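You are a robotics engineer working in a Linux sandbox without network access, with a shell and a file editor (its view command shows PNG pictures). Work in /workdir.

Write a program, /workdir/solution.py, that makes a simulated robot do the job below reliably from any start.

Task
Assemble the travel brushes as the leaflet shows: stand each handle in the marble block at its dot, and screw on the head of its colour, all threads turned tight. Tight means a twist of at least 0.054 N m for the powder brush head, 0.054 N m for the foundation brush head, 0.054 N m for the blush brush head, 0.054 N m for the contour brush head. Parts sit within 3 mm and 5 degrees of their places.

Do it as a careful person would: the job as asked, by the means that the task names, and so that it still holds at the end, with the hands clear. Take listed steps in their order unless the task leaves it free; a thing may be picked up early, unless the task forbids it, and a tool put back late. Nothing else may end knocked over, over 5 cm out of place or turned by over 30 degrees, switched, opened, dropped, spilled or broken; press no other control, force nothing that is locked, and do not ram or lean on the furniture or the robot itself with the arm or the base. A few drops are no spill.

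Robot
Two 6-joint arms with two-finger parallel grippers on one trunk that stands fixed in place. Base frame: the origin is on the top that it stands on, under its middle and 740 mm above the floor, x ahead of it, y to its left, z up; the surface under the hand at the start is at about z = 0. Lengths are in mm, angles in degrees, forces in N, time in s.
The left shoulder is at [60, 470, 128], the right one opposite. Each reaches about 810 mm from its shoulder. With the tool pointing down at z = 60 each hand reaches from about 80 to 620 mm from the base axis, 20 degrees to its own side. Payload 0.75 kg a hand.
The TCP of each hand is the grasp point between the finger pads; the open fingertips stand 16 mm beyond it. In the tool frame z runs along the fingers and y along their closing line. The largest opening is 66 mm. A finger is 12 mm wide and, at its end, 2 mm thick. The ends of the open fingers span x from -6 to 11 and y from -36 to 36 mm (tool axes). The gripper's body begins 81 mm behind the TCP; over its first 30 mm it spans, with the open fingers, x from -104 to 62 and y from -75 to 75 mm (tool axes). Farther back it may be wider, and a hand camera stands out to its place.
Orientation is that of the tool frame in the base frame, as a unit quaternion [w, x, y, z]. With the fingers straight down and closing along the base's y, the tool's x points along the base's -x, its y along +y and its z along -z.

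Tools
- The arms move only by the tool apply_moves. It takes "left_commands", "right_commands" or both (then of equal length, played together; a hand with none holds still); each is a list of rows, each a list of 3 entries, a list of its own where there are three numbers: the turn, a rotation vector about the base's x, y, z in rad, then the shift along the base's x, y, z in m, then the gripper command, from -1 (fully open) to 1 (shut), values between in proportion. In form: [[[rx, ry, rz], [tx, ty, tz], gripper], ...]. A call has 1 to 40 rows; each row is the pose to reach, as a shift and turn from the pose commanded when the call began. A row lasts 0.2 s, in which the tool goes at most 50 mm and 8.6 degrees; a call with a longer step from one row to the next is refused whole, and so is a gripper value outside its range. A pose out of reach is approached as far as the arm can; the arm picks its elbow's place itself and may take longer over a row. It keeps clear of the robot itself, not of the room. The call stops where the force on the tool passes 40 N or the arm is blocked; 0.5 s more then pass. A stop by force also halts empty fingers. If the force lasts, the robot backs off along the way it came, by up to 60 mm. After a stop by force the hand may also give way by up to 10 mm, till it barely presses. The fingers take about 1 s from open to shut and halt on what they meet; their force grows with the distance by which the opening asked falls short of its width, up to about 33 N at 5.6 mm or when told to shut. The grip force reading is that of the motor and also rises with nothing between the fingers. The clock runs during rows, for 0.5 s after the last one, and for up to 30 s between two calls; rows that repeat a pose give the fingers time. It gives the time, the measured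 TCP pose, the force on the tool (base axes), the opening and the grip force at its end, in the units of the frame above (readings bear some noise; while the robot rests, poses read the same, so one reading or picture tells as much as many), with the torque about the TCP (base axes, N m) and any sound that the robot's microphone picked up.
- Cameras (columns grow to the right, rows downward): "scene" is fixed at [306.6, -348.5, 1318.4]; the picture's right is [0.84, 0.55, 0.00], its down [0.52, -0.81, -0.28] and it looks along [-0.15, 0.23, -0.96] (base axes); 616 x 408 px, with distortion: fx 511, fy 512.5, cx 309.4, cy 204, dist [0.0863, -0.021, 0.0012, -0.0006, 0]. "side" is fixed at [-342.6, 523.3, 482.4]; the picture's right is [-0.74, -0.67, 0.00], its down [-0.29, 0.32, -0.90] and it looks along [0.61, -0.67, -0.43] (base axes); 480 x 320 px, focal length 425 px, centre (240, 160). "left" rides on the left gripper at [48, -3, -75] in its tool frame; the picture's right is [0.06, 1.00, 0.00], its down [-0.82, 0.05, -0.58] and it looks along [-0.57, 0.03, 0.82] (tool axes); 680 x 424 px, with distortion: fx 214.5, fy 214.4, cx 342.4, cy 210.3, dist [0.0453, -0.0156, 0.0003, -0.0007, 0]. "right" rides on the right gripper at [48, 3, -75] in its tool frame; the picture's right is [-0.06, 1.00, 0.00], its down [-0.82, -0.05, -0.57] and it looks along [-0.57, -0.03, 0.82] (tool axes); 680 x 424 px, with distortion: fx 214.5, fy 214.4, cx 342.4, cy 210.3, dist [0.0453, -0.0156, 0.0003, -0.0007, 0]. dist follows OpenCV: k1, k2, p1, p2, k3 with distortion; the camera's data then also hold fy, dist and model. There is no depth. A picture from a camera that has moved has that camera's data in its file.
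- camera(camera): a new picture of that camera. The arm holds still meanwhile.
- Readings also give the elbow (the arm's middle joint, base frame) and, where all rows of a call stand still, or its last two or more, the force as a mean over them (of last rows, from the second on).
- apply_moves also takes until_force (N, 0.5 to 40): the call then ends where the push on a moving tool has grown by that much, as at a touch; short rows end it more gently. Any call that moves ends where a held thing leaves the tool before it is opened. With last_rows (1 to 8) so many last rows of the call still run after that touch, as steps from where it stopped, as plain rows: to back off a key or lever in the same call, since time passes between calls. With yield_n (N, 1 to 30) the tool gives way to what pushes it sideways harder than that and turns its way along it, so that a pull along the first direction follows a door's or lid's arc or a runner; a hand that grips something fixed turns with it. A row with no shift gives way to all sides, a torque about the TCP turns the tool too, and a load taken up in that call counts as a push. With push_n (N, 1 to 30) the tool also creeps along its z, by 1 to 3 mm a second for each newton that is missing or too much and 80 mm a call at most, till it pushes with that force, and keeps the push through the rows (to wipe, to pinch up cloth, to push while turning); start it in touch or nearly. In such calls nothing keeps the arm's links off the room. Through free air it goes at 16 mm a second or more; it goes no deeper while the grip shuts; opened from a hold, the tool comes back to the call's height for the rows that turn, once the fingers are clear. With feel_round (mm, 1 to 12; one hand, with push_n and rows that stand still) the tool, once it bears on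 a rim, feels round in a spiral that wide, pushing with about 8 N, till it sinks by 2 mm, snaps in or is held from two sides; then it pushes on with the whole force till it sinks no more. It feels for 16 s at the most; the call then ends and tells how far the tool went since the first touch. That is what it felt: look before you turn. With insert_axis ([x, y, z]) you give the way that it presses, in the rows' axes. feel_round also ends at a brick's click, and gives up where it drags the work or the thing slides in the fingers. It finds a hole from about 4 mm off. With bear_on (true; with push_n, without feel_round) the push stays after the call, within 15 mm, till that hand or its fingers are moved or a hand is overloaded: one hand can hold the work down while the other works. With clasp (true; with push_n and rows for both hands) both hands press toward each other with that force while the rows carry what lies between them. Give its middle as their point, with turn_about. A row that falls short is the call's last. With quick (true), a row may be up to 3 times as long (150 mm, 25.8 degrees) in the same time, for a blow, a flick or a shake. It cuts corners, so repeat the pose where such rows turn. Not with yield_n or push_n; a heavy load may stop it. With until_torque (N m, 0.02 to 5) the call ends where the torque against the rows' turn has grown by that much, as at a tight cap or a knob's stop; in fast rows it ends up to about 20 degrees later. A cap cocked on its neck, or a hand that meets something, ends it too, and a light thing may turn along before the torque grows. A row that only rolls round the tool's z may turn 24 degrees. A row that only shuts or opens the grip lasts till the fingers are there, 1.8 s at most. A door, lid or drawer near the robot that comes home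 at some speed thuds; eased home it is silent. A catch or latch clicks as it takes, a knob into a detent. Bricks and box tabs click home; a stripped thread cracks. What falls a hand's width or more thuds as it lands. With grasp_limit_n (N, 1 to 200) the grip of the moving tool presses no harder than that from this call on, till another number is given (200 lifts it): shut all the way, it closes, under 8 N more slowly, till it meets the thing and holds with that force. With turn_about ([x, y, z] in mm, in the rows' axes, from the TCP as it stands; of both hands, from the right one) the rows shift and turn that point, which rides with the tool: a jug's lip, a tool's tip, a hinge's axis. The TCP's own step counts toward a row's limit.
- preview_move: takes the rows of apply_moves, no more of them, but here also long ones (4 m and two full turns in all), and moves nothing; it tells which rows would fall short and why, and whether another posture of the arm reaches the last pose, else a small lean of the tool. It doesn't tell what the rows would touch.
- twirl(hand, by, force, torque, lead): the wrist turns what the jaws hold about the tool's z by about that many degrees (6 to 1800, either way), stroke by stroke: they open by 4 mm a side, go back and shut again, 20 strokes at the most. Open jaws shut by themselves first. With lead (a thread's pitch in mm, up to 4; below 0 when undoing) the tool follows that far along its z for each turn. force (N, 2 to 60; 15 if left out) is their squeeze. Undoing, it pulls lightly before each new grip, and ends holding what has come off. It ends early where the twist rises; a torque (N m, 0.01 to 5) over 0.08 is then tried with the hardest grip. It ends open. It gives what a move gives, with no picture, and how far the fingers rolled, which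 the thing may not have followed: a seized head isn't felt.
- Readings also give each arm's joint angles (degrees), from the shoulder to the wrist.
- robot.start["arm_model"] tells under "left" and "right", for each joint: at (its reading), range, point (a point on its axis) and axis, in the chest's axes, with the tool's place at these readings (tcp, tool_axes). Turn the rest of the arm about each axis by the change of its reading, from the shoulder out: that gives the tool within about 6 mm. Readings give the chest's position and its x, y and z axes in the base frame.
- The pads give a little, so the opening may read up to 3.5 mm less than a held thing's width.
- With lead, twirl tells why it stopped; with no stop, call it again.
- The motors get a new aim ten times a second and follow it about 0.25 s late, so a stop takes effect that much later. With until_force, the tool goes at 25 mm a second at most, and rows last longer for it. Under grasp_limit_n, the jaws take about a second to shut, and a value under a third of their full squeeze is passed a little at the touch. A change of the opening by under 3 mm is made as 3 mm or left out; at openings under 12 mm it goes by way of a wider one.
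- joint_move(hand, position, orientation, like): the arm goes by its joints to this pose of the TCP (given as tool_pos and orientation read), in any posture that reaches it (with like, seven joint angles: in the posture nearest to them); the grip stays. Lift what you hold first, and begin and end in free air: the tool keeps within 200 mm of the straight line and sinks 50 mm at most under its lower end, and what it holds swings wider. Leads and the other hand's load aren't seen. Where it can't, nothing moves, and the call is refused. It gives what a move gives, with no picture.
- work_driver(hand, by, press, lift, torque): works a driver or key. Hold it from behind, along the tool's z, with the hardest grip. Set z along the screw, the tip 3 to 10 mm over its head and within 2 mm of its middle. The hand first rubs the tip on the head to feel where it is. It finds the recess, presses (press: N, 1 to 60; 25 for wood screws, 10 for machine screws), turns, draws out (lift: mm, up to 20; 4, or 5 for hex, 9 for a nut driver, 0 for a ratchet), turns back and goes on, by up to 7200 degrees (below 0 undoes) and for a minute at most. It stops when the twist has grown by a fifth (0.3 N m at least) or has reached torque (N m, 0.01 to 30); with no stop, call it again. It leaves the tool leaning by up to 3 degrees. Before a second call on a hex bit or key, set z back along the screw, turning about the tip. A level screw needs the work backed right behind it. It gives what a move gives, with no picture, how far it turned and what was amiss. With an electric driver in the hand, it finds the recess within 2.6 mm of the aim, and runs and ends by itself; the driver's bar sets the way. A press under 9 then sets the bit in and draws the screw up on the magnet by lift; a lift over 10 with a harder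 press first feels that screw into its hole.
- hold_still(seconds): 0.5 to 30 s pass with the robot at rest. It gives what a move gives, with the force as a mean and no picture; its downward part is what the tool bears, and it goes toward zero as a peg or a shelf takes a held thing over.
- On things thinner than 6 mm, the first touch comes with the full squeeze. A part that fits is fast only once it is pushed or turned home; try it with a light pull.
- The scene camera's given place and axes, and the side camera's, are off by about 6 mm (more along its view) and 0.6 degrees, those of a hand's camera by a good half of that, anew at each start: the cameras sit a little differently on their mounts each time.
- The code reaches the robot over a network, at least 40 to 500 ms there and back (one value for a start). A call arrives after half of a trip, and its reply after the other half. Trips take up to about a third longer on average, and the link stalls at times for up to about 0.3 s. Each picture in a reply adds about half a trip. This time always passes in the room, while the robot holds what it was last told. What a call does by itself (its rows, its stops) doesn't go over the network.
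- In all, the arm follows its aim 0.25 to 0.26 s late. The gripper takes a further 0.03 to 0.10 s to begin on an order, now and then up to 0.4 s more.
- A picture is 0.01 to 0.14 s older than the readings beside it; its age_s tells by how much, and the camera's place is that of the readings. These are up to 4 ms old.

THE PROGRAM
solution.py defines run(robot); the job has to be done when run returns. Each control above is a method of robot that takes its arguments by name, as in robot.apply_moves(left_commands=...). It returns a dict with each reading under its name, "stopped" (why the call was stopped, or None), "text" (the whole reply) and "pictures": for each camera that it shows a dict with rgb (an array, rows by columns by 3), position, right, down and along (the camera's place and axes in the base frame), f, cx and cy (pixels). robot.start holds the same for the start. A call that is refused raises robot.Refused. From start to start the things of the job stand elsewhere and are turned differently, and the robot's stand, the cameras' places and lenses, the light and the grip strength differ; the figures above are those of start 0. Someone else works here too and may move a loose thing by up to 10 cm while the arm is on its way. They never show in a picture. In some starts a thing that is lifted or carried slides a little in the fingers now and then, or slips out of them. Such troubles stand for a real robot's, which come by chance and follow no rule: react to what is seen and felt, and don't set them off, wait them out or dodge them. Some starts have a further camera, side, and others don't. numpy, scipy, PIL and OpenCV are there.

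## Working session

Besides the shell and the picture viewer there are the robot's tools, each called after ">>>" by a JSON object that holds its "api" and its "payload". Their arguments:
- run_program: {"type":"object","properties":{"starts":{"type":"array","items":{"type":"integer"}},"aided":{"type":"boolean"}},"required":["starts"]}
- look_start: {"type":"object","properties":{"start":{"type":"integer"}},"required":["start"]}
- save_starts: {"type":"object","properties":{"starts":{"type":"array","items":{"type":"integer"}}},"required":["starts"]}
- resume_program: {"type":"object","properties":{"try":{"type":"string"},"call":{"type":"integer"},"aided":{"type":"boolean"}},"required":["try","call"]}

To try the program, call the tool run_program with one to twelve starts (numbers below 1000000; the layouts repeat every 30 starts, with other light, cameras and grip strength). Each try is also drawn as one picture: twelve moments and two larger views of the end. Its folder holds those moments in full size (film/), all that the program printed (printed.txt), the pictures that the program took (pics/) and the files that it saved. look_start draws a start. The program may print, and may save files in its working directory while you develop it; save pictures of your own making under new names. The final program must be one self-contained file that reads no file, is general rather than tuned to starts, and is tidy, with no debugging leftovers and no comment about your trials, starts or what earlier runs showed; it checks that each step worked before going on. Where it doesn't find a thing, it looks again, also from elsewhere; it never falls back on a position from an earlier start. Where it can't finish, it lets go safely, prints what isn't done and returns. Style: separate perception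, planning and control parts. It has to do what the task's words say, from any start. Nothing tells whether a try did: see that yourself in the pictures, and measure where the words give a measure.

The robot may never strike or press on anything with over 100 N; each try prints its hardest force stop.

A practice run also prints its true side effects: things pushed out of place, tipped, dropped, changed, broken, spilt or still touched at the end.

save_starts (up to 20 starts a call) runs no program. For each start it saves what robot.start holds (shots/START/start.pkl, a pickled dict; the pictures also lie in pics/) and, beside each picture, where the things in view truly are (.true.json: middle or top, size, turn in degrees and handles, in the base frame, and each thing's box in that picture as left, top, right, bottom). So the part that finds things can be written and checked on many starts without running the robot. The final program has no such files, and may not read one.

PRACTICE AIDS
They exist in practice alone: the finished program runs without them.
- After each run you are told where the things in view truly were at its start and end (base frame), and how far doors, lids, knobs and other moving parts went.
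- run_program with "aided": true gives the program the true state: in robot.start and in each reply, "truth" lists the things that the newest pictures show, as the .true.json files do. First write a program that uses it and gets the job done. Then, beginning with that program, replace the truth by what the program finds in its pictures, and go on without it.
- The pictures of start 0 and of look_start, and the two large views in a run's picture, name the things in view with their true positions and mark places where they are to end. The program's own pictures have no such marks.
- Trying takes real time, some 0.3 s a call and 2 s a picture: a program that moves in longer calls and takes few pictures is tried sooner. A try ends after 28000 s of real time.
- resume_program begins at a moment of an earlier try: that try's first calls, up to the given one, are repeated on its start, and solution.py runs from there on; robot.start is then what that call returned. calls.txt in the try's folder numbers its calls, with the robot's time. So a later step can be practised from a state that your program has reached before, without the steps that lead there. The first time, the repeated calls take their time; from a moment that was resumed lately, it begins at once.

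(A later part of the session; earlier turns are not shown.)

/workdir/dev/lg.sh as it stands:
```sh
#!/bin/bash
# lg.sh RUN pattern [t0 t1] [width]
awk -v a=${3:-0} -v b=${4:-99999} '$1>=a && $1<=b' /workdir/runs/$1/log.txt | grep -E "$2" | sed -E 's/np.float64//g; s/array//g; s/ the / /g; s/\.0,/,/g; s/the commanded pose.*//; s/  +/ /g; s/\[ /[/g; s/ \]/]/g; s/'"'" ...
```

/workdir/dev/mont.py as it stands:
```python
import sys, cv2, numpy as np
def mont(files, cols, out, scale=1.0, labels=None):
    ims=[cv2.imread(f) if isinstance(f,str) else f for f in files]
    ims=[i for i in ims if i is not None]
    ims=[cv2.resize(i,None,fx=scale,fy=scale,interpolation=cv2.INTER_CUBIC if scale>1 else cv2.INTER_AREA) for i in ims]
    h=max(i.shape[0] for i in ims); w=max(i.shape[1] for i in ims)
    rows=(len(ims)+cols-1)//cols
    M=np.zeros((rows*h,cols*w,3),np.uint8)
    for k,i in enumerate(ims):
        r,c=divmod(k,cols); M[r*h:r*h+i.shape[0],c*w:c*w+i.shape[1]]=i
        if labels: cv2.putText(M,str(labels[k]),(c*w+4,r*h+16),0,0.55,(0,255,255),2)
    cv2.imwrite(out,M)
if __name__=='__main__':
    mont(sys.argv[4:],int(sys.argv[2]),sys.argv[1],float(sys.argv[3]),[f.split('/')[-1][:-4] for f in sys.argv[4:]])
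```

>>> {"api": "run_program", "payload": {"starts": [45,46,47,48,49,51,52,53,54,55,58,33], "aided": true}}

```text
start 45: the program ran to its end; ended at 1080 s after 572 calls; force stops 0; side effects: none; picture: runs/029_start45/film.png
truly, at the start (base frame, mm): marble block middle [286.0, -60.0, 18.0], turned -83.0 degrees; pink brush handle middle [259.0, 191.0, 19.0], turned -84.0 degrees; teal brush handle middle [250.0, 281.0, 19.0], turned -84.0 degrees; black brush handle middle [264.0, 146.0, 19.0], turned -84.0 degrees; purple brush handle middle [255.0, 236.0, 19.0], turned -84.0 degrees; powder brush head middle [351.0, -366.0, 33.0], turned -89.0 degrees; foundation brush head middle [279.0, -287.0, 30.0], turned -89.0 degrees; blush brush head middle [349.0, -286.0, 29.0], turned -89.0 degrees; contour brush head middle [281.0, -367.0, 26.0], turned -89.0 degrees; brush head tray middle [315.0, -326.0, 6.0], turned -89.0 degrees; leaflet middle [554.0, -104.0, 133.0], turned -76.0 degrees; handle tray middle [259.0, 214.0, 6.0], turned -84.0 degrees; lilac pyjama shorts middle [339.0, 474.0, 34.0], its own corners (two of the hem, then the upper outer ends) [[329.0, 428.0, 1.0], [458.0, 437.0, 1.0], [457.0, 542.0, 5.0], [309.0, 567.0, 2.0]], the middle of its top edge [415.0, 494.0, 1.0], 18% lying open
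truly, at the end (base frame, mm): marble block middle [286.0, -60.0, 18.0], turned -83.0 degrees; pink brush handle middle [274.0, 32.0, 51.0], turned 94.0 degrees; teal brush handle middle [282.0, -29.0, 51.0], turned 96.0 degrees; black brush handle middle [289.0, -91.0, 51.0], turned 94.0 degrees; purple brush handle middle [297.0, -152.0, 51.0], turned 95.0 degrees; powder brush head middle [274.0, 32.0, 115.0], turned 54.0 degrees; foundation brush head middle [282.0, -29.0, 112.0], turned -113.0 degrees; blush brush head middle [289.0, -91.0, 111.0], turned -115.0 degrees; contour brush head middle [297.0, -152.0, 108.0], turned -115.0 degrees; lilac pyjama shorts middle [339.0, 474.0, 34.0], its own corners (two of the hem, then the upper outer ends) [[329.0, 428.0, 1.0], [458.0, 437.0, 1.0], [457.0, 542.0, 5.0], [309.0, 567.0, 2.0]], the middle of its top edge [415.0, 494.0, 1.0], 18% lying open; brush head tray middle [313.0, -328.0, 6.0], turned -89.0 degrees; handle tray middle [259.0, 214.0, 6.0], turned -84.0 degrees; leaflet middle [554.0, -104.0, 133.0], turned -76.0 degrees
All four brushes are assembled.

start 46: the program ran to its end; ended at 899 s after 526 calls; force stops 0; side effects: none; picture: runs/029_start46/film.png
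truly, at the start (base frame, mm): marble block middle [200.0, -36.0, 18.0], turned -80.0 degrees; pink brush handle middle [253.0, 183.0, 19.0], turned -92.0 degrees; teal brush handle middle [256.0, 273.0, 19.0], turned -92.0 degrees; black brush handle middle [252.0, 138.0, 19.0], turned -92.0 degrees; purple brush handle middle [254.0, 228.0, 19.0], turned -92.0 degrees; powder brush head middle [294.0, -306.0, 33.0], turned -85.0 degrees; foundation brush head middle [216.0, -233.0, 30.0], turned -85.0 degrees; blush brush head middle [286.0, -227.0, 29.0], turned -85.0 degrees; contour brush head middle [224.0, -313.0, 26.0], turned -85.0 degrees; leaflet middle [473.0, -15.0, 133.0], turned -97.0 degrees; brush head tray middle [255.0, -270.0, 6.0], turned -85.0 degrees; handle tray middle [255.0, 206.0, 6.0], turned -92.0 degrees; lilac pyjama shorts middle [289.0, 474.0, 34.0], its own corners (two of the hem, then the upper outer ends) [[279.0, 428.0, 1.0], [408.0, 437.0, 1.0], [407.0, 541.0, 5.0], [259.0, 567.0, 2.0]], the middle of its top edge [365.0, 494.0, 1.0], 18% lying open
truly, at the end (base frame, mm): marble block middle [200.0, -35.0, 18.0], turned -81.0 degrees; pink brush handle middle [185.0, 56.0, 51.0], turned 98.0 degrees; teal brush handle middle [195.0, -5.0, 51.0], turned 97.0 degrees; black brush handle middle [205.0, -66.0, 51.0], turned 98.0 degrees; purple brush handle middle [215.0, -127.0, 51.0], turned 97.0 degrees; powder brush head middle [185.0, 56.0, 115.0], turned -106.0 degrees; foundation brush head middle [195.0, -5.0, 112.0], turned -139.0 degrees; blush brush head middle [205.0, -66.0, 111.0], turned -107.0 degrees; contour brush head middle [215.0, -127.0, 108.0], turned -108.0 degrees; lilac pyjama shorts middle [289.0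, 474.0, 34.0], its own corners (two of the hem, then the upper outer ends) [[279.0, 428.0, 1.0], [408.0, 437.0, 1.0], [407.0, 541.0, 5.0], [259.0, 567.0, 2.0]], the middle of its top edge [365.0, 494.0, 1.0], 18% lying open; brush head tray middle [253.0, -272.0, 6.0], turned -84.0 degrees; handle tray middle [255.0, 206.0, 6.0], turned -92.0 degrees; leaflet middle [473.0, -15.0, 133.0], turned -97.0 degrees
All four brushes are assembled.

start 47: the program ran to its end; ended at 1213 s after 609 calls; force stops 0; side effects: none; picture: runs/029_start47/film.png
truly, at the start (base frame, mm): marble block middle [283.0, 44.0, 18.0], turned 53.0 degrees; pink brush handle middle [278.0, 278.0, 19.0], turned -98.0 degrees; teal brush handle middle [291.0, 367.0, 19.0], turned -98.0 degrees; black brush handle middle [272.0, 233.0, 19.0], turned -98.0 degrees; purple brush handle middle [284.0, 322.0, 19.0], turned -98.0 degrees; powder brush head middle [344.0, -205.0, 33.0], turned -90.0 degrees; foundation brush head middle [274.0, -125.0, 30.0], turned -90.0 degrees; blush brush head middle [344.0, -125.0, 29.0], turned -90.0 degrees; contour brush head middle [274.0, -205.0, 26.0], turned -90.0 degrees; brush head tray middle [309.0, -165.0, 6.0], turned -90.0 degrees; leaflet middle [563.0, 91.0, 133.0], turned -104.0 degrees; handle tray middle [283.0, 300.0, 6.0], turned -98.0 degrees; lilac pyjama shorts middle [339.0, 574.0, 34.0], its own corners (two of the hem, then the upper outer ends) [[329.0, 528.0, 1.0], [458.0, 537.0, 1.0], [457.0, 642.0, 5.0], [309.0, 667.0, 2.0]], the middle of its top edge [415.0, 594.0, 1.0], 18% lying open
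truly, at the end (base frame, mm): marble block middle [283.0, 45.0, 18.0], turned 53.0 degrees; pink brush handle middle [227.0, -29.0, 51.0], turned -130.0 degrees; teal brush handle middle [265.0, 20.0, 51.0], turned -129.0 degrees; black brush handle middle [302.0, 69.0, 51.0], turned 51.0 degrees; purple brush handle middle [340.0, 119.0, 51.0], turned -127.0 degrees; powder brush head middle [227.0, -29.0, 115.0], turned 23.0 degrees; foundation brush head middle [265.0, 20.0, 112.0], turned -19.0 degrees; blush brush head middle [302.0, 69.0, 111.0], turned -178.0 degrees; contour brush head middle [340.0, 119.0, 108.0], turned -2.0 degrees; handle tray middle [283.0, 300.0, 6.0], turned -98.0 degrees; lilac pyjama shorts middle [339.0, 574.0, 34.0], its own corners (two of the hem, then the upper outer ends) [[329.0, 528.0, 1.0], [458.0, 537.0, 1.0], [457.0, 642.0, 5.0], [309.0, 667.0, 2.0]], the middle of its top edge [415.0, 594.0, 1.0], 18% lying open; brush head tray middle [307.0, -167.0, 6.0], turned -90.0 degrees; leaflet middle [563.0, 91.0, 133.0], turned -104.0 degrees
All four brushes are assembled.

start 48: the program ran to its end; ended at 1060 s after 597 calls; force stops 0; side effects: none; picture: runs/029_start48/film.png
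truly, at the start (base frame, mm): marble block middle [238.0, 41.0, 18.0], turned -143.0 degrees; pink brush handle middle [236.0, 240.0, 19.0], turned -88.0 degrees; teal brush handle middle [234.0, 330.0, 19.0], turned -88.0 degrees; black brush handle middle [238.0, 195.0, 19.0], turned -88.0 degrees; purple brush handle middle [235.0, 285.0, 19.0], turned -88.0 degrees; powder brush head middle [302.0, -313.0, 33.0], turned -84.0 degrees; foundation brush head middle [224.0, -241.0, 30.0], turned -84.0 degrees; blush brush head middle [294.0, -233.0, 29.0], turned -84.0 degrees; contour brush head middle [233.0, -320.0, 26.0], turned -84.0 degrees; leaflet middle [495.0, -17.0, 133.0], turned -92.0 degrees; handle tray middle [237.0, 262.0, 6.0], turned -88.0 degrees; brush head tray middle [263.0, -277.0, 6.0], turned -84.0 degrees; lilac pyjama shorts middle [289.0, 524.0, 34.0], its own corners (two of the hem, then the upper outer ends) [[279.0, 478.0, 1.0], [408.0, 487.0, 1.0], [407.0, 592.0, 5.0], [259.0, 617.0, 2.0]], the middle of its top edge [365.0, 544.0, 1.0], 18% lying open
truly, at the end (base frame, mm): marble block middle [238.0, 41.0, 18.0], turned -144.0 degrees; pink brush handle middle [312.0, 96.0, 51.0], turned -55.0 degrees; teal brush handle middle [263.0, 59.0, 51.0], turned -146.0 degrees; black brush handle middle [213.0, 22.0, 51.0], turned -144.0 degrees; purple brush handle middle [163.0, -15.0, 51.0], turned 36.0 degrees; powder brush head middle [312.0, 96.0, 115.0], turned -36.0 degrees; foundation brush head middle [263.0, 59.0, 112.0], turned -68.0 degrees; blush brush head middle [213.0, 22.0, 111.0], turned -168.0 degrees; contour brush head middle [163.0, -15.0, 108.0], turned -169.0 degrees; brush head tray middle [262.0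, -277.0, 6.0], turned -84.0 degrees; lilac pyjama shorts middle [289.0, 524.0, 34.0], its own corners (two of the hem, then the upper outer ends) [[279.0, 478.0, 1.0], [408.0, 487.0, 1.0], [407.0, 592.0, 5.0], [259.0, 617.0, 2.0]], the middle of its top edge [365.0, 544.0, 1.0], 18% lying open; handle tray middle [237.0, 262.0, 6.0], turned -88.0 degrees; leaflet middle [495.0, -17.0, 133.0], turned -92.0 degrees
All four brushes are assembled.

start 49: the program ran to its end; ended at 948 s after 575 calls; force stops 0; side effects: none; picture: runs/029_start49/film.png
truly, at the start (base frame, mm): marble block middle [294.0, -58.0, 18.0], turned -64.0 degrees; pink brush handle middle [253.0, 176.0, 19.0], turned -108.0 degrees; teal brush handle middle [281.0, 261.0, 19.0], turned -108.0 degrees; black brush handle middle [240.0, 133.0, 19.0], turned -108.0 degrees; purple brush handle middle [267.0, 218.0, 19.0], turned -108.0 degrees; powder brush head middle [343.0, -342.0, 33.0], turned -95.0 degrees; foundation brush head middle [281.0, -256.0, 30.0], turned -95.0 degrees; blush brush head middle [350.0, -262.0, 29.0], turned -95.0 degrees; contour brush head middle [274.0, -336.0, 26.0], turned -95.0 degrees; handle tray middle [262.0, 197.0, 6.0], turned -108.0 degrees; brush head tray middle [312.0, -299.0, 6.0], turned -95.0 degrees; leaflet middle [558.0, -123.0, 133.0], turned -91.0 degrees; lilac pyjama shorts middle [339.0, 474.0, 34.0], its own corners (two of the hem, then the upper outer ends) [[329.0, 428.0, 1.0], [458.0, 437.0, 1.0], [457.0, 541.0, 5.0], [309.0, 567.0, 2.0]], the middle of its top edge [415.0, 494.0, 1.0], 18% lying open
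truly, at the end (base frame, mm): marble block middle [294.0, -58.0, 18.0], turned -64.0 degrees; pink brush handle middle [254.0, 25.0, 51.0], turned 113.0 degrees; teal brush handle middle [281.0, -30.0, 51.0], turned 114.0 degrees; black brush handle middle [308.0, -86.0, 51.0], turned 113.0 degrees; purple brush handle middle [335.0, -142.0, 51.0], turned 113.0 degrees; powder brush head middle [254.0, 25.0, 115.0], turned -101.0 degrees; foundation brush head middle [281.0, -30.0, 112.0], turned -100.0 degrees; blush brush head middle [308.0, -86.0, 111.0], turned -101.0 degrees; contour brush head middle [335.0, -142.0, 108.0], turned -101.0 degrees; lilac pyjama shorts middle [339.0, 474.0, 34.0], its own corners (two of the hem, then the upper outer ends) [[329.0, 428.0, 1.0], [458.0, 437.0, 1.0], [457.0, 541.0, 5.0], [309.0, 567.0, 2.0]], the middle of its top edge [415.0, 494.0, 1.0], 18% lying open; brush head tray middle [310.0, -302.0, 6.0], turned -95.0 degrees; handle tray middle [262.0, 197.0, 6.0], turned -108.0 degrees; leaflet middle [558.0, -123.0, 133.0], turned -91.0 degrees
All four brushes are assembled.

start 51: the program ran to its end; ended at 1478 s after 746 calls; force stops 0; side effects: none; picture: runs/029_start51/film.png
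truly, at the start (base frame, mm): marble block middle [229.0, -47.0, 18.0], turned -92.0 degrees; pink brush handle middle [215.0, 194.0, 19.0], turned -91.0 degrees; teal brush handle middle [217.0, 284.0, 19.0], turned -91.0 degrees; black brush handle middle [214.0, 149.0, 19.0], turned -91.0 degrees; purple brush handle middle [216.0, 239.0, 19.0], turned -91.0 degrees; powder brush head middle [294.0, -315.0, 33.0], turned -90.0 degrees; foundation brush head middle [225.0, -234.0, 30.0], turned -90.0 degrees; blush brush head middle [295.0, -235.0, 29.0], turned -90.0 degrees; contour brush head middle [224.0, -314.0, 26.0], turned -90.0 degrees; brush head tray middle [259.0, -275.0, 6.0], turned -90.0 degrees; handle tray middle [217.0, 217.0, 6.0], turned -91.0 degrees; leaflet middle [541.0, -12.0, 133.0], turned -100.0 degrees; lilac pyjama shorts middle [289.0, 474.0, 34.0], its own corners (two of the hem, then the upper outer ends) [[279.0, 428.0, 1.0], [408.0, 437.0, 1.0], [407.0, 541.0, 5.0], [259.0, 567.0, 2.0]], the middle of its top edge [365.0, 494.0, 1.0], 18% lying open
truly, at the end (base frame, mm): marble block middle [230.0, -48.0, 18.0], turned -92.0 degrees; pink brush handle middle [233.0, 45.0, 51.0], turned 86.0 degrees; teal brush handle middle [231.0, -17.0, 51.0], turned 85.0 degrees; black brush handle middle [229.0, -79.0, 51.0], turned 85.0 degrees; purple brush handle middle [227.0, -141.0, 51.0], turned 85.0 degrees; powder brush head middle [233.0, 45.0, 115.0], turned -125.0 degrees; foundation brush head middle [231.0, -17.0, 112.0], turned -25.0 degrees; blush brush head middle [229.0, -79.0, 111.0], turned -156.0 degrees; contour brush head middle [227.0, -141.0, 108.0], turned -157.0 degrees; lilac pyjama shorts middle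 [289.0, 474.0, 34.0], its own corners (two of the hem, then the upper outer ends) [[279.0, 428.0, 1.0], [408.0, 437.0, 1.0], [407.0, 541.0, 5.0], [259.0, 567.0, 2.0]], the middle of its top edge [365.0, 494.0, 1.0], 18% lying open; brush head tray middle [258.0, -277.0, 6.0], turned -90.0 degrees; handle tray middle [217.0, 217.0, 6.0], turned -91.0 degrees; leaflet middle [541.0, -12.0, 133.0], turned -100.0 degrees
Trouble: no arm can take the black handle where it is.
Trouble: the fingers missed the teal head.
Trouble: the fingers missed the teal head.
Trouble: the fingers missed the teal head.
Trouble: the left arm stopped in row 4 (right hand): the held thing left the tool; the commanded pose is now the measured one.
Trouble: the fingers missed the teal head.
All four brushes are assembled.

start 52: the program ran to its end; ended at 987 s after 494 calls; force stops 0; side effects: none; picture: runs/029_start52/film.png
truly, at the start (base frame, mm): marble block middle [228.0, -70.0, 18.0], turned 140.0 degrees; pink brush handle middle [217.0, 173.0, 19.0], turned -81.0 degrees; teal brush handle middle [203.0, 262.0, 19.0], turned -81.0 degrees; black brush handle middle [224.0, 129.0, 19.0], turned -81.0 degrees; purple brush handle middle [210.0, 218.0, 19.0], turned -81.0 degrees; powder brush head middle [293.0, -331.0, 33.0], turned -98.0 degrees; foundation brush head middle [234.0, -242.0, 30.0], turned -98.0 degrees; blush brush head middle [303.0, -252.0, 29.0], turned -98.0 degrees; contour brush head middle [223.0, -322.0, 26.0], turned -98.0 degrees; leaflet middle [532.0, -156.0, 133.0], turned -98.0 degrees; handle tray middle [215.0, 196.0, 6.0], turned -81.0 degrees; brush head tray middle [263.0, -287.0, 6.0], turned -98.0 degrees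; lilac pyjama shorts middle [289.0, 474.0, 34.0], its own corners (two of the hem, then the upper outer ends) [[279.0, 428.0, 1.0], [408.0, 437.0, 1.0], [407.0, 542.0, 5.0], [259.0, 567.0, 2.0]], the middle of its top edge [365.0, 494.0, 1.0], 18% lying open
truly, at the end (base frame, mm): marble block middle [228.0, -69.0, 18.0], turned 140.0 degrees; pink brush handle middle [299.0, -130.0, 51.0], turned 137.0 degrees; teal brush handle middle [252.0, -89.0, 51.0], turned 138.0 degrees; black brush handle middle [205.0, -49.0, 51.0], turned -42.0 degrees; purple brush handle middle [157.0, -9.0, 51.0], turned -43.0 degrees; powder brush head middle [299.0, -130.0, 115.0], turned -75.0 degrees; foundation brush head middle [252.0, -89.0, 112.0], turned 71.0 degrees; blush brush head middle [205.0, -49.0, 111.0], turned 103.0 degrees; contour brush head middle [157.0, -9.0, 108.0], turned 69.0 degrees; lilac pyjama shorts middle [289.0, 474.0, 34.0], its own corners (two of the hem, then the upper outer ends) [[279.0, 428.0, 1.0], [408.0, 437.0, 1.0], [407.0, 542.0, 5.0], [259.0, 567.0, 2.0]], the middle of its top edge [365.0, 494.0, 1.0], 18% lying open; brush head tray middle [261.0, -289.0, 6.0], turned -98.0 degrees; handle tray middle [215.0, 196.0, 6.0], turned -81.0 degrees; leaflet middle [532.0, -156.0, 133.0], turned -98.0 degrees
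All four brushes are assembled.

start 53: the program ran to its end; ended at 924 s after 526 calls; force stops 0; side effects: none; picture: runs/029_start53/film.png
truly, at the start (base frame, mm): marble block middle [237.0, -69.0, 18.0], turned -130.0 degrees; pink brush handle middle [226.0, 187.0, 19.0], turned -91.0 degrees; teal brush handle middle [228.0, 277.0, 19.0], turned -91.0 degrees; black brush handle middle [225.0, 142.0, 19.0], turned -91.0 degrees; purple brush handle middle [227.0, 232.0, 19.0], turned -91.0 degrees; powder brush head middle [296.0, -352.0, 33.0], turned -85.0 degrees; foundation brush head middle [219.0, -278.0, 30.0], turned -85.0 degrees; blush brush head middle [289.0, -272.0, 29.0], turned -85.0 degrees; contour brush head middle [226.0, -358.0, 26.0], turned -85.0 degrees; leaflet middle [523.0, -18.0, 133.0], turned -78.0 degrees; handle tray middle [228.0, 210.0, 6.0], turned -91.0 degrees; brush head tray middle [258.0, -315.0, 6.0], turned -85.0 degrees; lilac pyjama shorts middle [289.0, 474.0, 34.0], its own corners (two of the hem, then the upper outer ends) [[279.0, 428.0, 1.0], [408.0, 437.0, 1.0], [407.0, 542.0, 5.0], [259.0, 567.0, 2.0]], the middle of its top edge [365.0, 494.0, 1.0], 18% lying open
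truly, at the end (base frame, mm): marble block middle [237.0, -69.0, 18.0], turned -130.0 degrees; pink brush handle middle [297.0, 3.0, 51.0], turned 49.0 degrees; teal brush handle middle [257.0, -45.0, 51.0], turned 47.0 degrees; black brush handle middle [217.0, -92.0, 51.0], turned 48.0 degrees; purple brush handle middle [177.0, -140.0, 51.0], turned 47.0 degrees; powder brush head middle [297.0, 3.0, 115.0], turned -157.0 degrees; foundation brush head middle [257.0, -45.0, 112.0], turned 170.0 degrees; blush brush head middle [217.0, -92.0, 111.0], turned -158.0 degrees; contour brush head middle [177.0, -140.0, 108.0], turned -160.0 degrees; lilac pyjama shorts middle [289.0, 474.0, 34.0], its own corners (two of the hem, then the upper outer ends) [[279.0, 428.0, 1.0], [408.0, 437.0, 1.0], [407.0, 542.0, 5.0], [259.0, 567.0, 2.0]], the middle of its top edge [365.0, 494.0, 1.0], 18% lying open; brush head tray middle [257.0, -317.0, 6.0], turned -86.0 degrees; handle tray middle [228.0, 210.0, 6.0], turned -91.0 degrees; leaflet middle [523.0, -18.0, 133.0], turned -78.0 degrees
Trouble: the block is not where it was.
All four brushes are assembled.

start 54: the program ran to its end; ended at 870 s after 494 calls; force stops 0; side effects: none; picture: runs/029_start54/film.png
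truly, at the start (base frame, mm): marble block middle [264.0, -64.0, 18.0], turned -84.0 degrees; pink brush handle middle [217.0, 191.0, 19.0], turned -91.0 degrees; teal brush handle middle [218.0, 281.0, 19.0], turned -91.0 degrees; black brush handle middle [216.0, 146.0, 19.0], turned -91.0 degrees; purple brush handle middle [217.0, 236.0, 19.0], turned -91.0 degrees; powder brush head middle [290.0, -336.0, 33.0], turned -92.0 degrees; foundation brush head middle [222.0, -254.0, 30.0], turned -92.0 degrees; blush brush head middle [292.0, -257.0, 29.0], turned -92.0 degrees; contour brush head middle [220.0, -334.0, 26.0], turned -92.0 degrees; leaflet middle [538.0, -151.0, 133.0], turned -80.0 degrees; handle tray middle [218.0, 213.0, 6.0], turned -91.0 degrees; brush head tray middle [256.0, -295.0, 6.0], turned -92.0 degrees
truly, at the end (base frame, mm): marble block middle [265.0, -64.0, 18.0], turned -84.0 degrees; pink brush handle middle [255.0, 29.0, 51.0], turned 93.0 degrees; teal brush handle middle [261.0, -33.0, 51.0], turned 94.0 degrees; black brush handle middle [268.0, -95.0, 51.0], turned 93.0 degrees; purple brush handle middle [274.0, -156.0, 51.0], turned 94.0 degrees; powder brush head middle [255.0, 29.0, 115.0], turned -121.0 degrees; foundation brush head middle [261.0, -33.0, 112.0], turned -149.0 degrees; blush brush head middle [268.0, -95.0, 111.0], turned -91.0 degrees; contour brush head middle [274.0, -156.0, 108.0], turned -119.0 degrees; lilac pyjama shorts middle [289.0, 474.0, 34.0], its own corners (two of the hem, then the upper outer ends) [[279.0, 428.0, 1.0], [408.0, 437.0, 1.0], [407.0, 542.0, 5.0], [259.0, 567.0, 2.0]], the middle of its top edge [365.0, 494.0, 1.0], 18% lying open; brush head tray middle [256.0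, -296.0, 6.0], turned -92.0 degrees; handle tray middle [218.0, 213.0, 6.0], turned -91.0 degrees; leaflet middle [538.0, -151.0, 133.0], turned -80.0 degrees
All four brushes are assembled.

start 55: the program ran to its end; ended at 967 s after 514 calls; force stops 0; side effects: none; picture: runs/029_start55/film.png
truly, at the start (base frame, mm): marble block middle [202.0, -48.0, 18.0], turned 117.0 degrees; pink brush handle middle [228.0, 188.0, 19.0], turned -97.0 degrees; teal brush handle middle [238.0, 278.0, 19.0], turned -97.0 degrees; black brush handle middle [223.0, 143.0, 19.0], turned -97.0 degrees; purple brush handle middle [233.0, 233.0, 19.0], turned -97.0 degrees; powder brush head middle [281.0, -344.0, 33.0], turned -92.0 degrees; foundation brush head middle [213.0, -261.0, 30.0], turned -92.0 degrees; blush brush head middle [283.0, -264.0, 29.0], turned -92.0 degrees; contour brush head middle [211.0, -341.0, 26.0], turned -92.0 degrees; brush head tray middle [247.0, -302.0, 6.0], turned -92.0 degrees; leaflet middle [548.0, -85.0, 133.0], turned -90.0 degrees; handle tray middle [232.0, 210.0, 6.0], turned -97.0 degrees
truly, at the end (base frame, mm): marble block middle [202.0, -48.0, 18.0], turned 117.0 degrees; pink brush handle middle [245.0, -130.0, 51.0], turned -66.0 degrees; teal brush handle middle [216.0, -75.0, 51.0], turned -65.0 degrees; black brush handle middle [188.0, -20.0, 51.0], turned -65.0 degrees; purple brush handle middle [160.0, 35.0, 51.0], turned 115.0 degrees; powder brush head middle [245.0, -130.0, 115.0], turned 84.0 degrees; foundation brush head middle [216.0, -75.0, 112.0], turned 51.0 degrees; blush brush head middle [188.0, -20.0, 111.0], turned 83.0 degrees; contour brush head middle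 [160.0, 35.0, 108.0], turned 83.0 degrees; lilac pyjama shorts middle [289.0, 474.0, 34.0], its own corners (two of the hem, then the upper outer ends) [[279.0, 428.0, 1.0], [408.0, 437.0, 1.0], [407.0, 542.0, 5.0], [259.0, 567.0, 2.0]], the middle of its top edge [365.0, 494.0, 1.0], 18% lying open; brush head tray middle [245.0, -304.0, 6.0], turned -93.0 degrees; handle tray middle [232.0, 210.0, 6.0], turned -97.0 degrees; leaflet middle [548.0, -85.0, 133.0], turned -90.0 degrees
All four brushes are assembled.

start 58: the program ran to its end; ended at 1684 s after 856 calls; force stops 5, the hardest at 54 N; side effects: none; picture: runs/029_start58/film.png
truly, at the start (base frame, mm): marble block middle [205.0, 106.0, 18.0], turned 4.0 degrees; pink brush handle middle [235.0, 294.0, 19.0], turned -88.0 degrees; teal brush handle middle [231.0, 384.0, 19.0], turned -88.0 degrees; black brush handle middle [237.0, 249.0, 19.0], turned -88.0 degrees; purple brush handle middle [233.0, 339.0, 19.0], turned -88.0 degrees; powder brush head middle [295.0, -245.0, 33.0], turned -85.0 degrees; foundation brush head middle [218.0, -171.0, 30.0], turned -85.0 degrees; blush brush head middle [288.0, -165.0, 29.0], turned -85.0 degrees; contour brush head middle [225.0, -251.0, 26.0], turned -85.0 degrees; brush head tray middle [257.0, -208.0, 6.0], turned -85.0 degrees; leaflet middle [549.0, 83.0, 133.0], turned -92.0 degrees; handle tray middle [235.0, 317.0, 6.0], turned -88.0 degrees; lilac pyjama shorts middle [289.0, 574.0, 34.0], its own corners (two of the hem, then the upper outer ends) [[279.0, 528.0, 1.0], [408.0, 537.0, 1.0], [407.0, 642.0, 5.0], [259.0, 667.0, 2.0]], the middle of its top edge [365.0, 594.0, 1.0], 18% lying open
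truly, at the end (base frame, mm): marble block middle [205.0, 106.0, 18.0], turned 4.0 degrees; pink brush handle middle [112.0, 99.0, 51.0], turned -176.0 degrees; teal brush handle middle [174.0, 103.0, 51.0], turned -176.0 degrees; black brush handle middle [236.0, 108.0, 51.0], turned 2.0 degrees; purple brush handle middle [298.0, 112.0, 51.0], turned 4.0 degrees; powder brush head middle [112.0, 99.0, 115.0], turned -53.0 degrees; foundation brush head middle [174.0, 103.0, 112.0], turned 112.0 degrees; blush brush head middle [236.0, 108.0, 111.0], turned 123.0 degrees; contour brush head middle [287.0, 231.0, 10.0], turned 163.0 degrees; brush head tray middle [256.0, -208.0, 6.0], turned -85.0 degrees; lilac pyjama shorts middle [289.0, 574.0, 34.0], its own corners (two of the hem, then the upper outer ends) [[279.0, 528.0, 1.0], [408.0, 537.0, 1.0], [407.0, 642.0, 5.0], [259.0, 667.0, 2.0]], the middle of its top edge [365.0, 594.0, 1.0], 18% lying open; handle tray middle [105.0, 244.0, 24.0], turned -38.0 degrees; leaflet middle [549.0, 83.0, 133.0], turned -92.0 degrees
Trouble: the fingers missed the purple head.
Trouble: the left arm stopped in row 1 (left hand): the force on the tool passed its limit at 46 N (the readings are from after the stop); the commanded pose is now the measured one.
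Trouble: the left arm stopped in row 2 (left hand): the force on the tool passed its limit at 48 N (the readings are from after the stop); the commanded pose is now the measured one.
Trouble: the left arm stopped in row 1 (left hand): the force on the tool passed its limit at 54 N (the readings are from after the stop); the commanded pose is now the measured one.
Trouble: the left arm stopped in row 21 (left hand): the force on the tool passed its limit at 40 N (the readings are from after the stop) (hand on the other arm); the commanded pose is now the measured one.
Trouble: the left arm has no clear way.
Trouble: the black head is not to be found.
Trouble: the black head is not where it was.
Trouble: the right arm stopped in row 3 (right hand): the force on the tool passed its limit at 40 N (the readings are from after the stop); the commanded pose is now the measured one.
Not done: the purple head.

start 33: the program ran to its end; ended at 1240 s after 704 calls; force stops 0; side effects: none; picture: runs/029_start33/film.png
truly, at the start (base frame, mm): marble block middle [206.0, 140.0, 18.0], turned -179.0 degrees; pink brush handle middle [215.0, 282.0, 19.0], turned -84.0 degrees; teal brush handle middle [206.0, 372.0, 19.0], turned -84.0 degrees; black brush handle middle [220.0, 237.0, 19.0], turned -84.0 degrees; purple brush handle middle [211.0, 327.0, 19.0], turned -84.0 degrees; powder brush head middle [293.0, -266.0, 33.0], turned -81.0 degrees; foundation brush head middle [211.0, -199.0, 30.0], turned -81.0 degrees; blush brush head middle [280.0, -187.0, 29.0], turned -81.0 degrees; contour brush head middle [224.0, -278.0, 26.0], turned -81.0 degrees; handle tray middle [215.0, 305.0, 6.0], turned -84.0 degrees; brush head tray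 middle [252.0, -232.0, 6.0], turned -81.0 degrees; lilac pyjama shorts middle [289.0, 574.0, 34.0], its own corners (two of the hem, then the upper outer ends) [[279.0, 528.0, 1.0], [408.0, 537.0, 1.0], [407.0, 641.0, 5.0], [259.0, 667.0, 2.0]], the middle of its top edge [365.0, 594.0, 1.0], 18% lying open; leaflet middle [531.0, -35.0, 133.0], turned -88.0 degrees
truly, at the end (base frame, mm): marble block middle [206.0, 139.0, 18.0], turned -179.0 degrees; pink brush handle middle [299.0, 142.0, 51.0], turned -179.0 degrees; teal brush handle middle [237.0, 140.0, 51.0], turned 179.0 degrees; black brush handle middle [175.0, 139.0, 51.0], turned 179.0 degrees; purple brush handle middle [113.0, 137.0, 51.0], turned 179.0 degrees; powder brush head middle [299.0, 142.0, 115.0], turned -35.0 degrees; foundation brush head middle [237.0, 140.0, 112.0], turned -69.0 degrees; blush brush head middle [175.0, 139.0, 111.0], turned -70.0 degrees; contour brush head middle [113.0, 137.0, 108.0], turned -68.0 degrees; handle tray middle [215.0, 305.0, 6.0], turned -84.0 degrees; brush head tray middle [249.0, -235.0, 6.0], turned -81.0 degrees; lilac pyjama shorts middle [289.0, 574.0, 34.0], its own corners (two of the hem, then the upper outer ends) [[279.0, 528.0, 1.0], [408.0, 537.0, 1.0], [407.0, 641.0, 5.0], [259.0, 667.0, 2.0]], the middle of its top edge [365.0, 594.0, 1.0], 18% lying open; leaflet middle [531.0, -35.0, 133.0], turned -88.0 degrees
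All four brushes are assembled.
```

```bash
cd /workdir; dev/lg.sh 029_start58 'TROUBLE|STOPPED|placing|pick up|put down|CHECKPOINT|found' 0 2000 190 | tail -42
```

```text
847 pick up left pink head 330.0
868 placing left pink head -90.0
994 CHECKPOINT head_pink call 513
994 pick up right purple head 60.0
1014 put down purple head [155. -10. 0.] 28.41
1026 pick up left purple head 210.0
1048 placing left purple head 90.0
1096 TROUBLE fingers missed purple head [fit, screw_tight, stroke, grip_to_turn]
1145 found purple head [263.25 204.49 11.5] [0.93 -0.36 0.02] 0.65 0.71
1145 pick up left purple head (42.7, ([0., 0.]))
1168 STOPPED left stopped in row 1 (left hand): force on tool passed its limit at 46 N (the readings are from after [-0.8, -2.1, 3.0] [55.62 5.92 125.97 0.62 47.4 -147.8]
1169 TROUBLE left arm stopped in row 1 (left hand): force on tool passed its limit at 46 N (the readings are from after stop); commanded pose is now measured one [fit, fetch, pick_up, take_l
1190 found black head [296.75 -160.87 24.76] [-0. -0.01 1.] 0.88 0.89
1209 found purple head [263.77 203.23 12.26] [0.89 -0.45 0.09] 0.84 0.78
1209 pick up left purple head (42.7, ([0., 0.]))
1229 STOPPED left stopped in row 2 (left hand): force on tool passed its limit at 48 N (the readings are from after [-3.3, 2.6, -1.0] [55.07 6. 125.88 0.6 48.16 -149.4]
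1230 TROUBLE left arm stopped in row 2 (left hand): force on tool passed its limit at 48 N (the readings are from after stop); commanded pose is now measured one [fit, fetch, pick_up, take_l
1250 found purple head [274.84 193.11 11.77] [0.97 -0.21 0.11] 0.82 0.84
1250 pick up left purple head (42.7, ([0., 0.]))
1269 STOPPED left stopped in row 1 (left hand): force on tool passed its limit at 54 N (the readings are from after [-1.3, 1.7, 4.6] [55.72 7.58 121.93 0.31 49.71 -134.4]
1270 TROUBLE left arm stopped in row 1 (left hand): force on tool passed its limit at 54 N (the readings are from after stop); commanded pose is now measured one [fit, fetch, pick_up, take_l
1286 found purple head [274.85 193.29 11.79] [0.98 -0.19 0.07] 0.68 0.83
1286 pick up left purple head (42.7, ([0., 0.]))
1317 STOPPED left stopped in row 21 (left hand): force on tool passed its limit at 40 N (the readings are from after [-2.4, 6.3, 4.7] [47.06 7.91 116.12 42.81 60.5 -103.46]
1318 TROUBLE left arm stopped in row 21 (left hand): force on tool passed its limit at 40 N (the readings are from after stop) (hand on other arm); commanded pose is now measured one [fit, f
1332 CHECKPOINT head_purple call 665
1334 found purple head [294.94 233.49 12.03] [-0.36 -0.93 0.03] 0.73 0.8
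1346 TROUBLE left arm has no clear way [fit, fetch, pick_up, find, tour, travel, route]
1349 found purple head [295.19 232.67 12.85] [-0.35 -0.94 0.03] 0.79 0.77
1432 TROUBLE black head is not to be found [fit, fetch, pick_up, find]
1472 found black head [296.94 -160.8 24.5] [-0. -0. 1.] 0.6 1.0
1472 pick up right black head 60.0
1477 TROUBLE black head is not where it was [fit, fetch, pick_up, take_standing, recognise, see_part]
1479 STOPPED right stopped in row 3 (right hand): force on tool passed its limit at 40 N (the readings are from after [6.6, 16.8, 1.3] [68.02 25.86 94.9 10.22 59.27 -33.24]
1480 TROUBLE right arm stopped in row 3 (right hand): force on tool passed its limit at 40 N (the readings are from after stop); commanded pose is now measured one [withdraw, move, follow, p
1492 found black head [296.15 -162.51 25.22] [-0. -0.01 1.] 0.85 0.91
1492 pick up right black head 60.0
1512 put down black head [155. -10. 0.] 28.41
1524 pick up left black head 210.0
1547 placing left black head 90.0
1644 STOPPED left stopped in row 10 (left hand): torque grew by amount asked; commanded pose is now measured one [-1.3, 0.4, -0.4] [63.56 12.09 97.08 0.92 72.11 29.89]
1669 CHECKPOINT head_black call 852
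```

View /workdir/runs/029_start58/film.png

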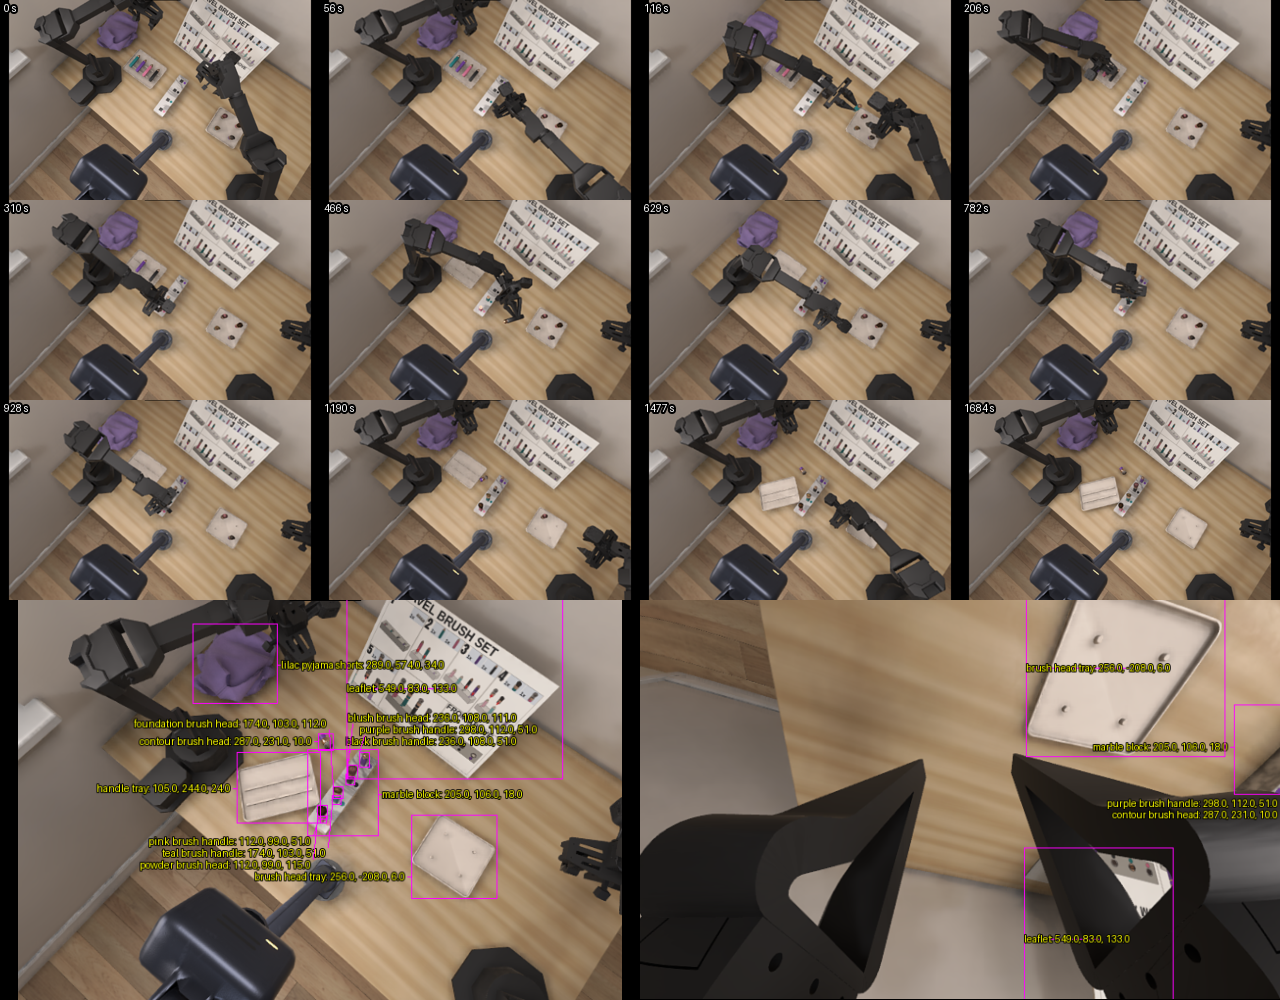

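```bash
cd /workdir; dev/lg.sh 029_start58 'tip|stud|ENTERED|hold |follow|view|stroke|TROUBLE|grip' 1048 1100 200; echo; dev/lg.sh 029_start58 'hold |follow|view|nudge|TROUBLE|grip|STOP|recog' 1145 1170 200;  echo; dev/lg.sh 029_start58 'hold |follow|view|nudge|TROUBLE|grip|STOP|recog|route' 1286 1350 200
```

```text
1048 view 122 left [159.77 -11.33 77.14] 18.5
1048 follow purple head 0.53/1.00 raw [-0.29 -0.79 -0.33 0.04 -0.01 -0.01] at [159.6 -11.54 56.83] sd [0.3 0.49 1.11]
1048 follow purple head 0.53/1.00 raw [-0.03 -0.34 1.12 -0.33 0.19 -0.01] at [159.55 -11.59 57.46] sd [0.5 0.87 2.34]
1048 hold [-0.44 0.11 20.31] [-0.08 0.01 -57.3] 1.0
1057 view 123 left [306.4 116.74 177.22] 18.5
1059 view 124 left [306.8 117.85 138.43] 18.5
1059 follow purple head 0.72/0.86 raw [-0.16 -0.35 -0.48 0.01 0.11 -0.01] at [306.6 118.36 118.09] sd [0.28 0.45 1.08]
1059 follow purple head 0.73/0.86 raw [-0.03 -0.11 0.43 -0.38 0.31 -0.01] at [306.59 118.44 118.49] sd [0.49 0.87 2.42]
1059 hold [-0.52 0.12 20.34] [-0.03 0.1 -57.3] 0.86
1068 tip [-1.61 6.11 -1.44] 6 [-0.85 -1.39] [-0.1, -0.9, 8.9]
1070 view 125 left [305.67 129.37 126.55] 18.5
1070 follow purple head 0.57/1.00 raw [-0.16 -0.33 -0.47 -0.02 0.09 -0.] at [305.42 129.88 106.2] sd [0.26 0.43 1.05]
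1070 follow purple head 0.57/1.00 raw [-0.04 -0.11 0.27 -0.27 0.23 -0.] at [305.41 129.97 106.44] sd [0.48 0.87 2.34]
1070 hold [-0.57 0.12 20.35] [0.03 0.16 -57.3] 1.0
1070 follow purple handle 0.21/0.63 raw [0.12 -0.72 3.21 0.13 0.07 0.58] at [305.69 118.07 8.04] sd [0.34 0.4 0.31]
1083 enter stud -1.35 [0.06 2.8 5.38] [-1.47 2.35 -1.78] [-1.69 -3.85 -2.21] [-1.36 -1.26 -3.59] [5.3, -6.4, 14.1] SUNK 2.23
1086 enter stud -1.35 [0.06 2.8 5.38] [-1.47 2.35 -1.78] [-1.69 -3.85 -2.21] [-0.24 -1.12 -3.58] [-0.2, 0.1, 10.2] SUNK 2.22
1089 enter stud -1.35 [0.06 2.8 5.38] [-1.47 2.35 -1.78] [-1.69 -3.85 -2.21] [-1.23 -0.79 -3.8] [3.6, -6.3, 14.5] SUNK 2.44
1089 ENTERED? mine True true False 92.0
1096 TROUBLE fingers missed purple head [fit, screw_tight, stroke, grip_to_turn]

1145 view 132 right [237.29 90.17 162.96] 42.6
1161 view 133 left [244.22 212.26 78.38] 66.0
1161 follow purple head 0.54/0.79 raw [-9.56 -1. -2.55 -1.03 1.87 -0.] at [240.61 214.25 2.67] sd [2.84 0.21 0.85]
1161 recognise purple head purple 0.54 0.79
1163 view 134 left [242.07 213.96 39.74] 42.9
1163 follow purple head 0.70/0.68 raw [1.78 -0.27 0.2 -0.04 0.32 -0.03] at [240.71 214.49 4.01] sd [1.74 0.17 0.6]
1166 nudge left [-2.45 -2.74 5.93] [-2.54 -2.63 5.76 0.55 -0.73 -0.02]
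1168 STOPPED left stopped in row 1 (left hand): force on tool passed its limit at 46 N (the readings are from after [-0.8, -2.1, 3.0] [55.62 5.92 125.97 0.62 47.4 -147.8]
1169 TROUBLE left arm stopped in row 1 (left hand): force on tool passed its limit at 46 N (the readings are from after stop); commanded pose is now measured one [fit, fetch, pick_up, take_lying, sett

1286 view 148 right [290.84 114.31 168.63] 42.6
1286 route right 19 20.0 [(55.0), (126.3)] [21.2 -13.65 106.82 -1.1 88.31 -2.76]
1288 route left 23 50.62 [(51.7), (1.8)] [55.4 2.93 116.93 0.6 60.7 -137.07]
1300 view 149 left [253.59 197.48 77.08] 66.0
1300 follow purple head 0.67/0.82 raw [-3.07 -0.77 -3.41 1.75 1.73 0.1] at [249.94 198.98 7.35] sd [2.73 0.22 0.9]
1300 recognise purple head purple 0.67 0.82
1302 view 150 left [251.38 198.68 45.15] 42.9
1302 follow purple head 0.62/0.84 raw [0.42 -0.1 0.08 0.07 0.32 -0.03] at [249.98 199.08 7.7] sd [1.69 0.17 0.67]
1305 nudge left [-0.26 -0.01 2.22] [-0.34 -0.15 2.02 0.2 -0.2 0.01]
1306 nudge left [-0.34 -0.15 2.02] [-0.47 -0.26 2.06 0.23 -0.25 0.05]
1307 nudge left [-0.47 -0.26 2.06] [-0.58 -0.35 2.03 0.26 -0.29 0.05]
1308 grip left purple head 21.6
1308 hold before centring [-2.58 1.6 13.18] [0.99 0.02 -0.1]
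1310 view 151 left [252.34 200.95 52.44] 21.3
1310 follow purple head 0.30/0.50 raw [2.37 0.78 0.57 -0.4 -1.15 0.01] at [249.63 200.66 40.55] sd [1.16 0.21 0.59]
1310 follow purple head 0.32/0.70 raw [3.57 1. 1.09 -0.29 -2.32 -0.07] at [250.07 200.38 42.08] sd [1.5 0.2 0.75]
1310 hold SLID [-2.14 0.92 10.37] [57.19 0.26 -3.61] 0.7
1310 route left 32 113.12 [(1.7), (-2.0)] [63.49 18.78 107.56 136.68 41.8 33.77]
1317 STOPPED left stopped in row 21 (left hand): force on tool passed its limit at 40 N (the readings are from after [-2.4, 6.3, 4.7] [47.06 7.91 116.12 42.81 60.5 -103.46]
1318 TROUBLE left arm stopped in row 21 (left hand): force on tool passed its limit at 40 N (the readings are from after stop) (hand on other arm); commanded pose is now measured one [fit, fetch, hand
1323 route left 19 72.06 [(-0.3), (52.3)] [21.12 -13.16 106.9 0.63 86.94 -0.25]
1331 route right 8 10.0 [(54.0), (126.1)] [70.39 23.81 52.43 5.04 91.78 -26.82]
1332 view 152 right [312.79 102.3 160.9] 42.6
1332 route right 21 22.0 [(49.5), (116.3)] [33.92 -12.77 117.77 19.38 65.55 -67.44]
1334 view 153 right [313.46 104.32 167.45] 42.6
1334 route right 15 17.0 [(54.8), (120.3)] [38.96 21.39 72.52 12.3 99.77 -134.55]
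1337 view 154 right [313.56 104.42 167.37] 42.6
1337 route right 22 23.0 [(54.7), (102.3)] [70.38 -13.63 120.2 -20.31 61.63 54.22]
1338 view 155 right [313.89 104.59 166.85] 42.6
1338 route right 24 26.0 [(53.9), (102.3)] [19.73 -29.11 131.23 20.85 73.14 -80.25]
1340 view 156 right [313.98 104.49 166.21] 42.6
1340 route right 17 19.0 [(53.6), (129.4)] [32.63 3.9 97.13 10.76 94.07 -142.28]
1342 view 157 right [313.97 104.52 165.73] 42.6
1342 route right 19 20.0 [(53.1), (113.4)] [58.08 -0.08 104.02 12.76 59.64 -41.44]
1344 view 158 right [313.95 104.63 165.04] 42.6
1344 route right 19 21.0 [(52.6), (126.3)] [21.2 -13.65 106.82 -1.1 88.31 -2.76]
1346 TROUBLE left arm has no clear way [fit, fetch, pick_up, find, tour, travel, route]
1346 route right 9 11.0 [(52.2), (125.4)] [70.35 23.51 52.85 5.07 91.67 -26.93]
1347 view 159 right [314.24 104.62 164.44] 42.6
1347 route right 22 23.0 [(52.2), (116.3)] [33.92 -12.77 117.77 19.38 65.55 -67.44]
1349 view 160 right [314.34 104.69 164.23] 42.6
1349 route right 15 17.0 [(51.9), (120.3)] [38.96 21.39 72.52 12.3 99.77 -134.55]
```

```bash
cd /workdir; cat dev/vm.py; dev/lg.sh 029_start51 'TROUBLE|STOPPED|placing|pick up|put down|CHECKPOINT|found|grip |ENTERED' 400 1200 190
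```

```text
import sys; sys.path.insert(0,'/workdir/dev')
import build,cv2,numpy as np
from mont import mont
g=build.load()
run=sys.argv[1]; cols=int(sys.argv[2]); sc=float(sys.argv[3]); crop=None; ns=[]
for a in sys.argv[4:]:
    if ':' in a: crop=[int(x) for x in a.split(':')]
    else: ns.append(int(a))
ims=[g['load_view'](run,n).bgr for n in ns]
if crop: ims=[i[crop[1]:crop[3],crop[0]:crop[2]] for i in ims]
mont(ims,cols,'/workdir/view/m.png',sc,ns)
423 CHECKPOINT handle_black call 224
430 found teal head [219.73 -237. 28.75] [-0. -0. 1.] 0.89 0.97
430 found pink head [288.3 -318.66 31.96] [-0. 0.01 1.] 0.9 0.82
430 found purple head [217.8 -317.91 27.28] [-0. 0. 1.] 0.67 0.92
430 found black head [290.62 -237.65 27.55] [-0. 0. 1.] 0.95 0.96
430 pick up right teal head 60.0
441 grip right teal head 18.6
444 placing right teal head 90.0
472 ENTERED? mine False true False 96.0
492 ENTERED? mine True true False 98.0
499 TROUBLE fingers missed teal head [fit, screw_tight, stroke, grip_to_turn]
554 found purple head [216.82 -319.98 23.05] [0. 0. 1.] 0.67 0.82
561 found pink head [292.19 -321.53 30.64] [-0. 0. 1.] 0.52 1.0
561 found black head [294.91 -240.94 26.06] [-0. -0. 1.] 0.98 0.93
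644 found teal head [93.29 -114.44 9.04] [0.11 0.99 0.08] 0.66 0.67
644 pick up right teal head (42.7, ([0., 0.]))
656 grip right teal head 17.3
685 grip left teal head 25.1
685 TROUBLE fingers missed teal head [fit, fetch, hand_over, close_in, shut_on]
699 put down teal head [105. -155. 0.] 73.39
720 found teal head [101.56 -151.88 5.1] [-0.33 -0.94 0.03] 0.73 0.76
720 pick up right teal head (42.7, ([0., 0.]))
733 grip right teal head 17.6
752 grip left teal head 32.1
752 TROUBLE fingers missed teal head [fit, fetch, hand_over, close_in, shut_on]
756 STOPPED left stopped in row 4 (right hand): held thing left tool; commanded pose is now measured one [-5.1, 5.9, -6.3] [50.19 11.9 65.89 1.71 105.5 -27.41]
757 TROUBLE left arm stopped in row 4 (right hand): held thing left tool; commanded pose is now measured one [park, travel, follow, play]
780 found pink head [288.17 -319.44 32.06] [-0. 0.01 1.] 0.81 0.81
780 found purple head [217.75 -318.94 27.49] [-0. 0.01 1.] 0.58 0.86
780 found black head [290.14 -238.05 26.79] [-0. 0. 1.] 0.89 0.92
816 found teal head [425.47 77.18 13.19] [0.98 -0.17 -0.1] 0.79 0.64
816 pick up left teal head (42.7, ([0., 0.]))
833 grip left teal head 18.1
860 grip right teal head 20.0
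868 placing right teal head 90.0
918 ENTERED? mine True true True 89.0
998 TROUBLE fingers missed teal head [fit, screw_tight, is_tight, resisting_twist, grip_to_turn]
1028 STOPPED right stopped in row 4 (right hand): torque grew by amount asked; commanded pose is now measured one [-2, -2.6, -1.2] [72.86 27.5 71.78 -5.2 78.61 -104.83]
1082 CHECKPOINT head_teal call 547
1088 found pink head [287.08 -319.67 31.06] [-0. 0. 1.] 0.93 0.94
1088 found purple head [216.68 -319.09 25.33] [0. 0. 1.] 0.93 0.91
1088 found black head [288.84 -238.35 26.25] [-0. -0. 1.] 0.8 0.92
1088 pick up right pink head 30.0
1102 grip right pink head 18.6
1105 placing right pink head 90.0
1134 ENTERED? mine True true True 90.0
```

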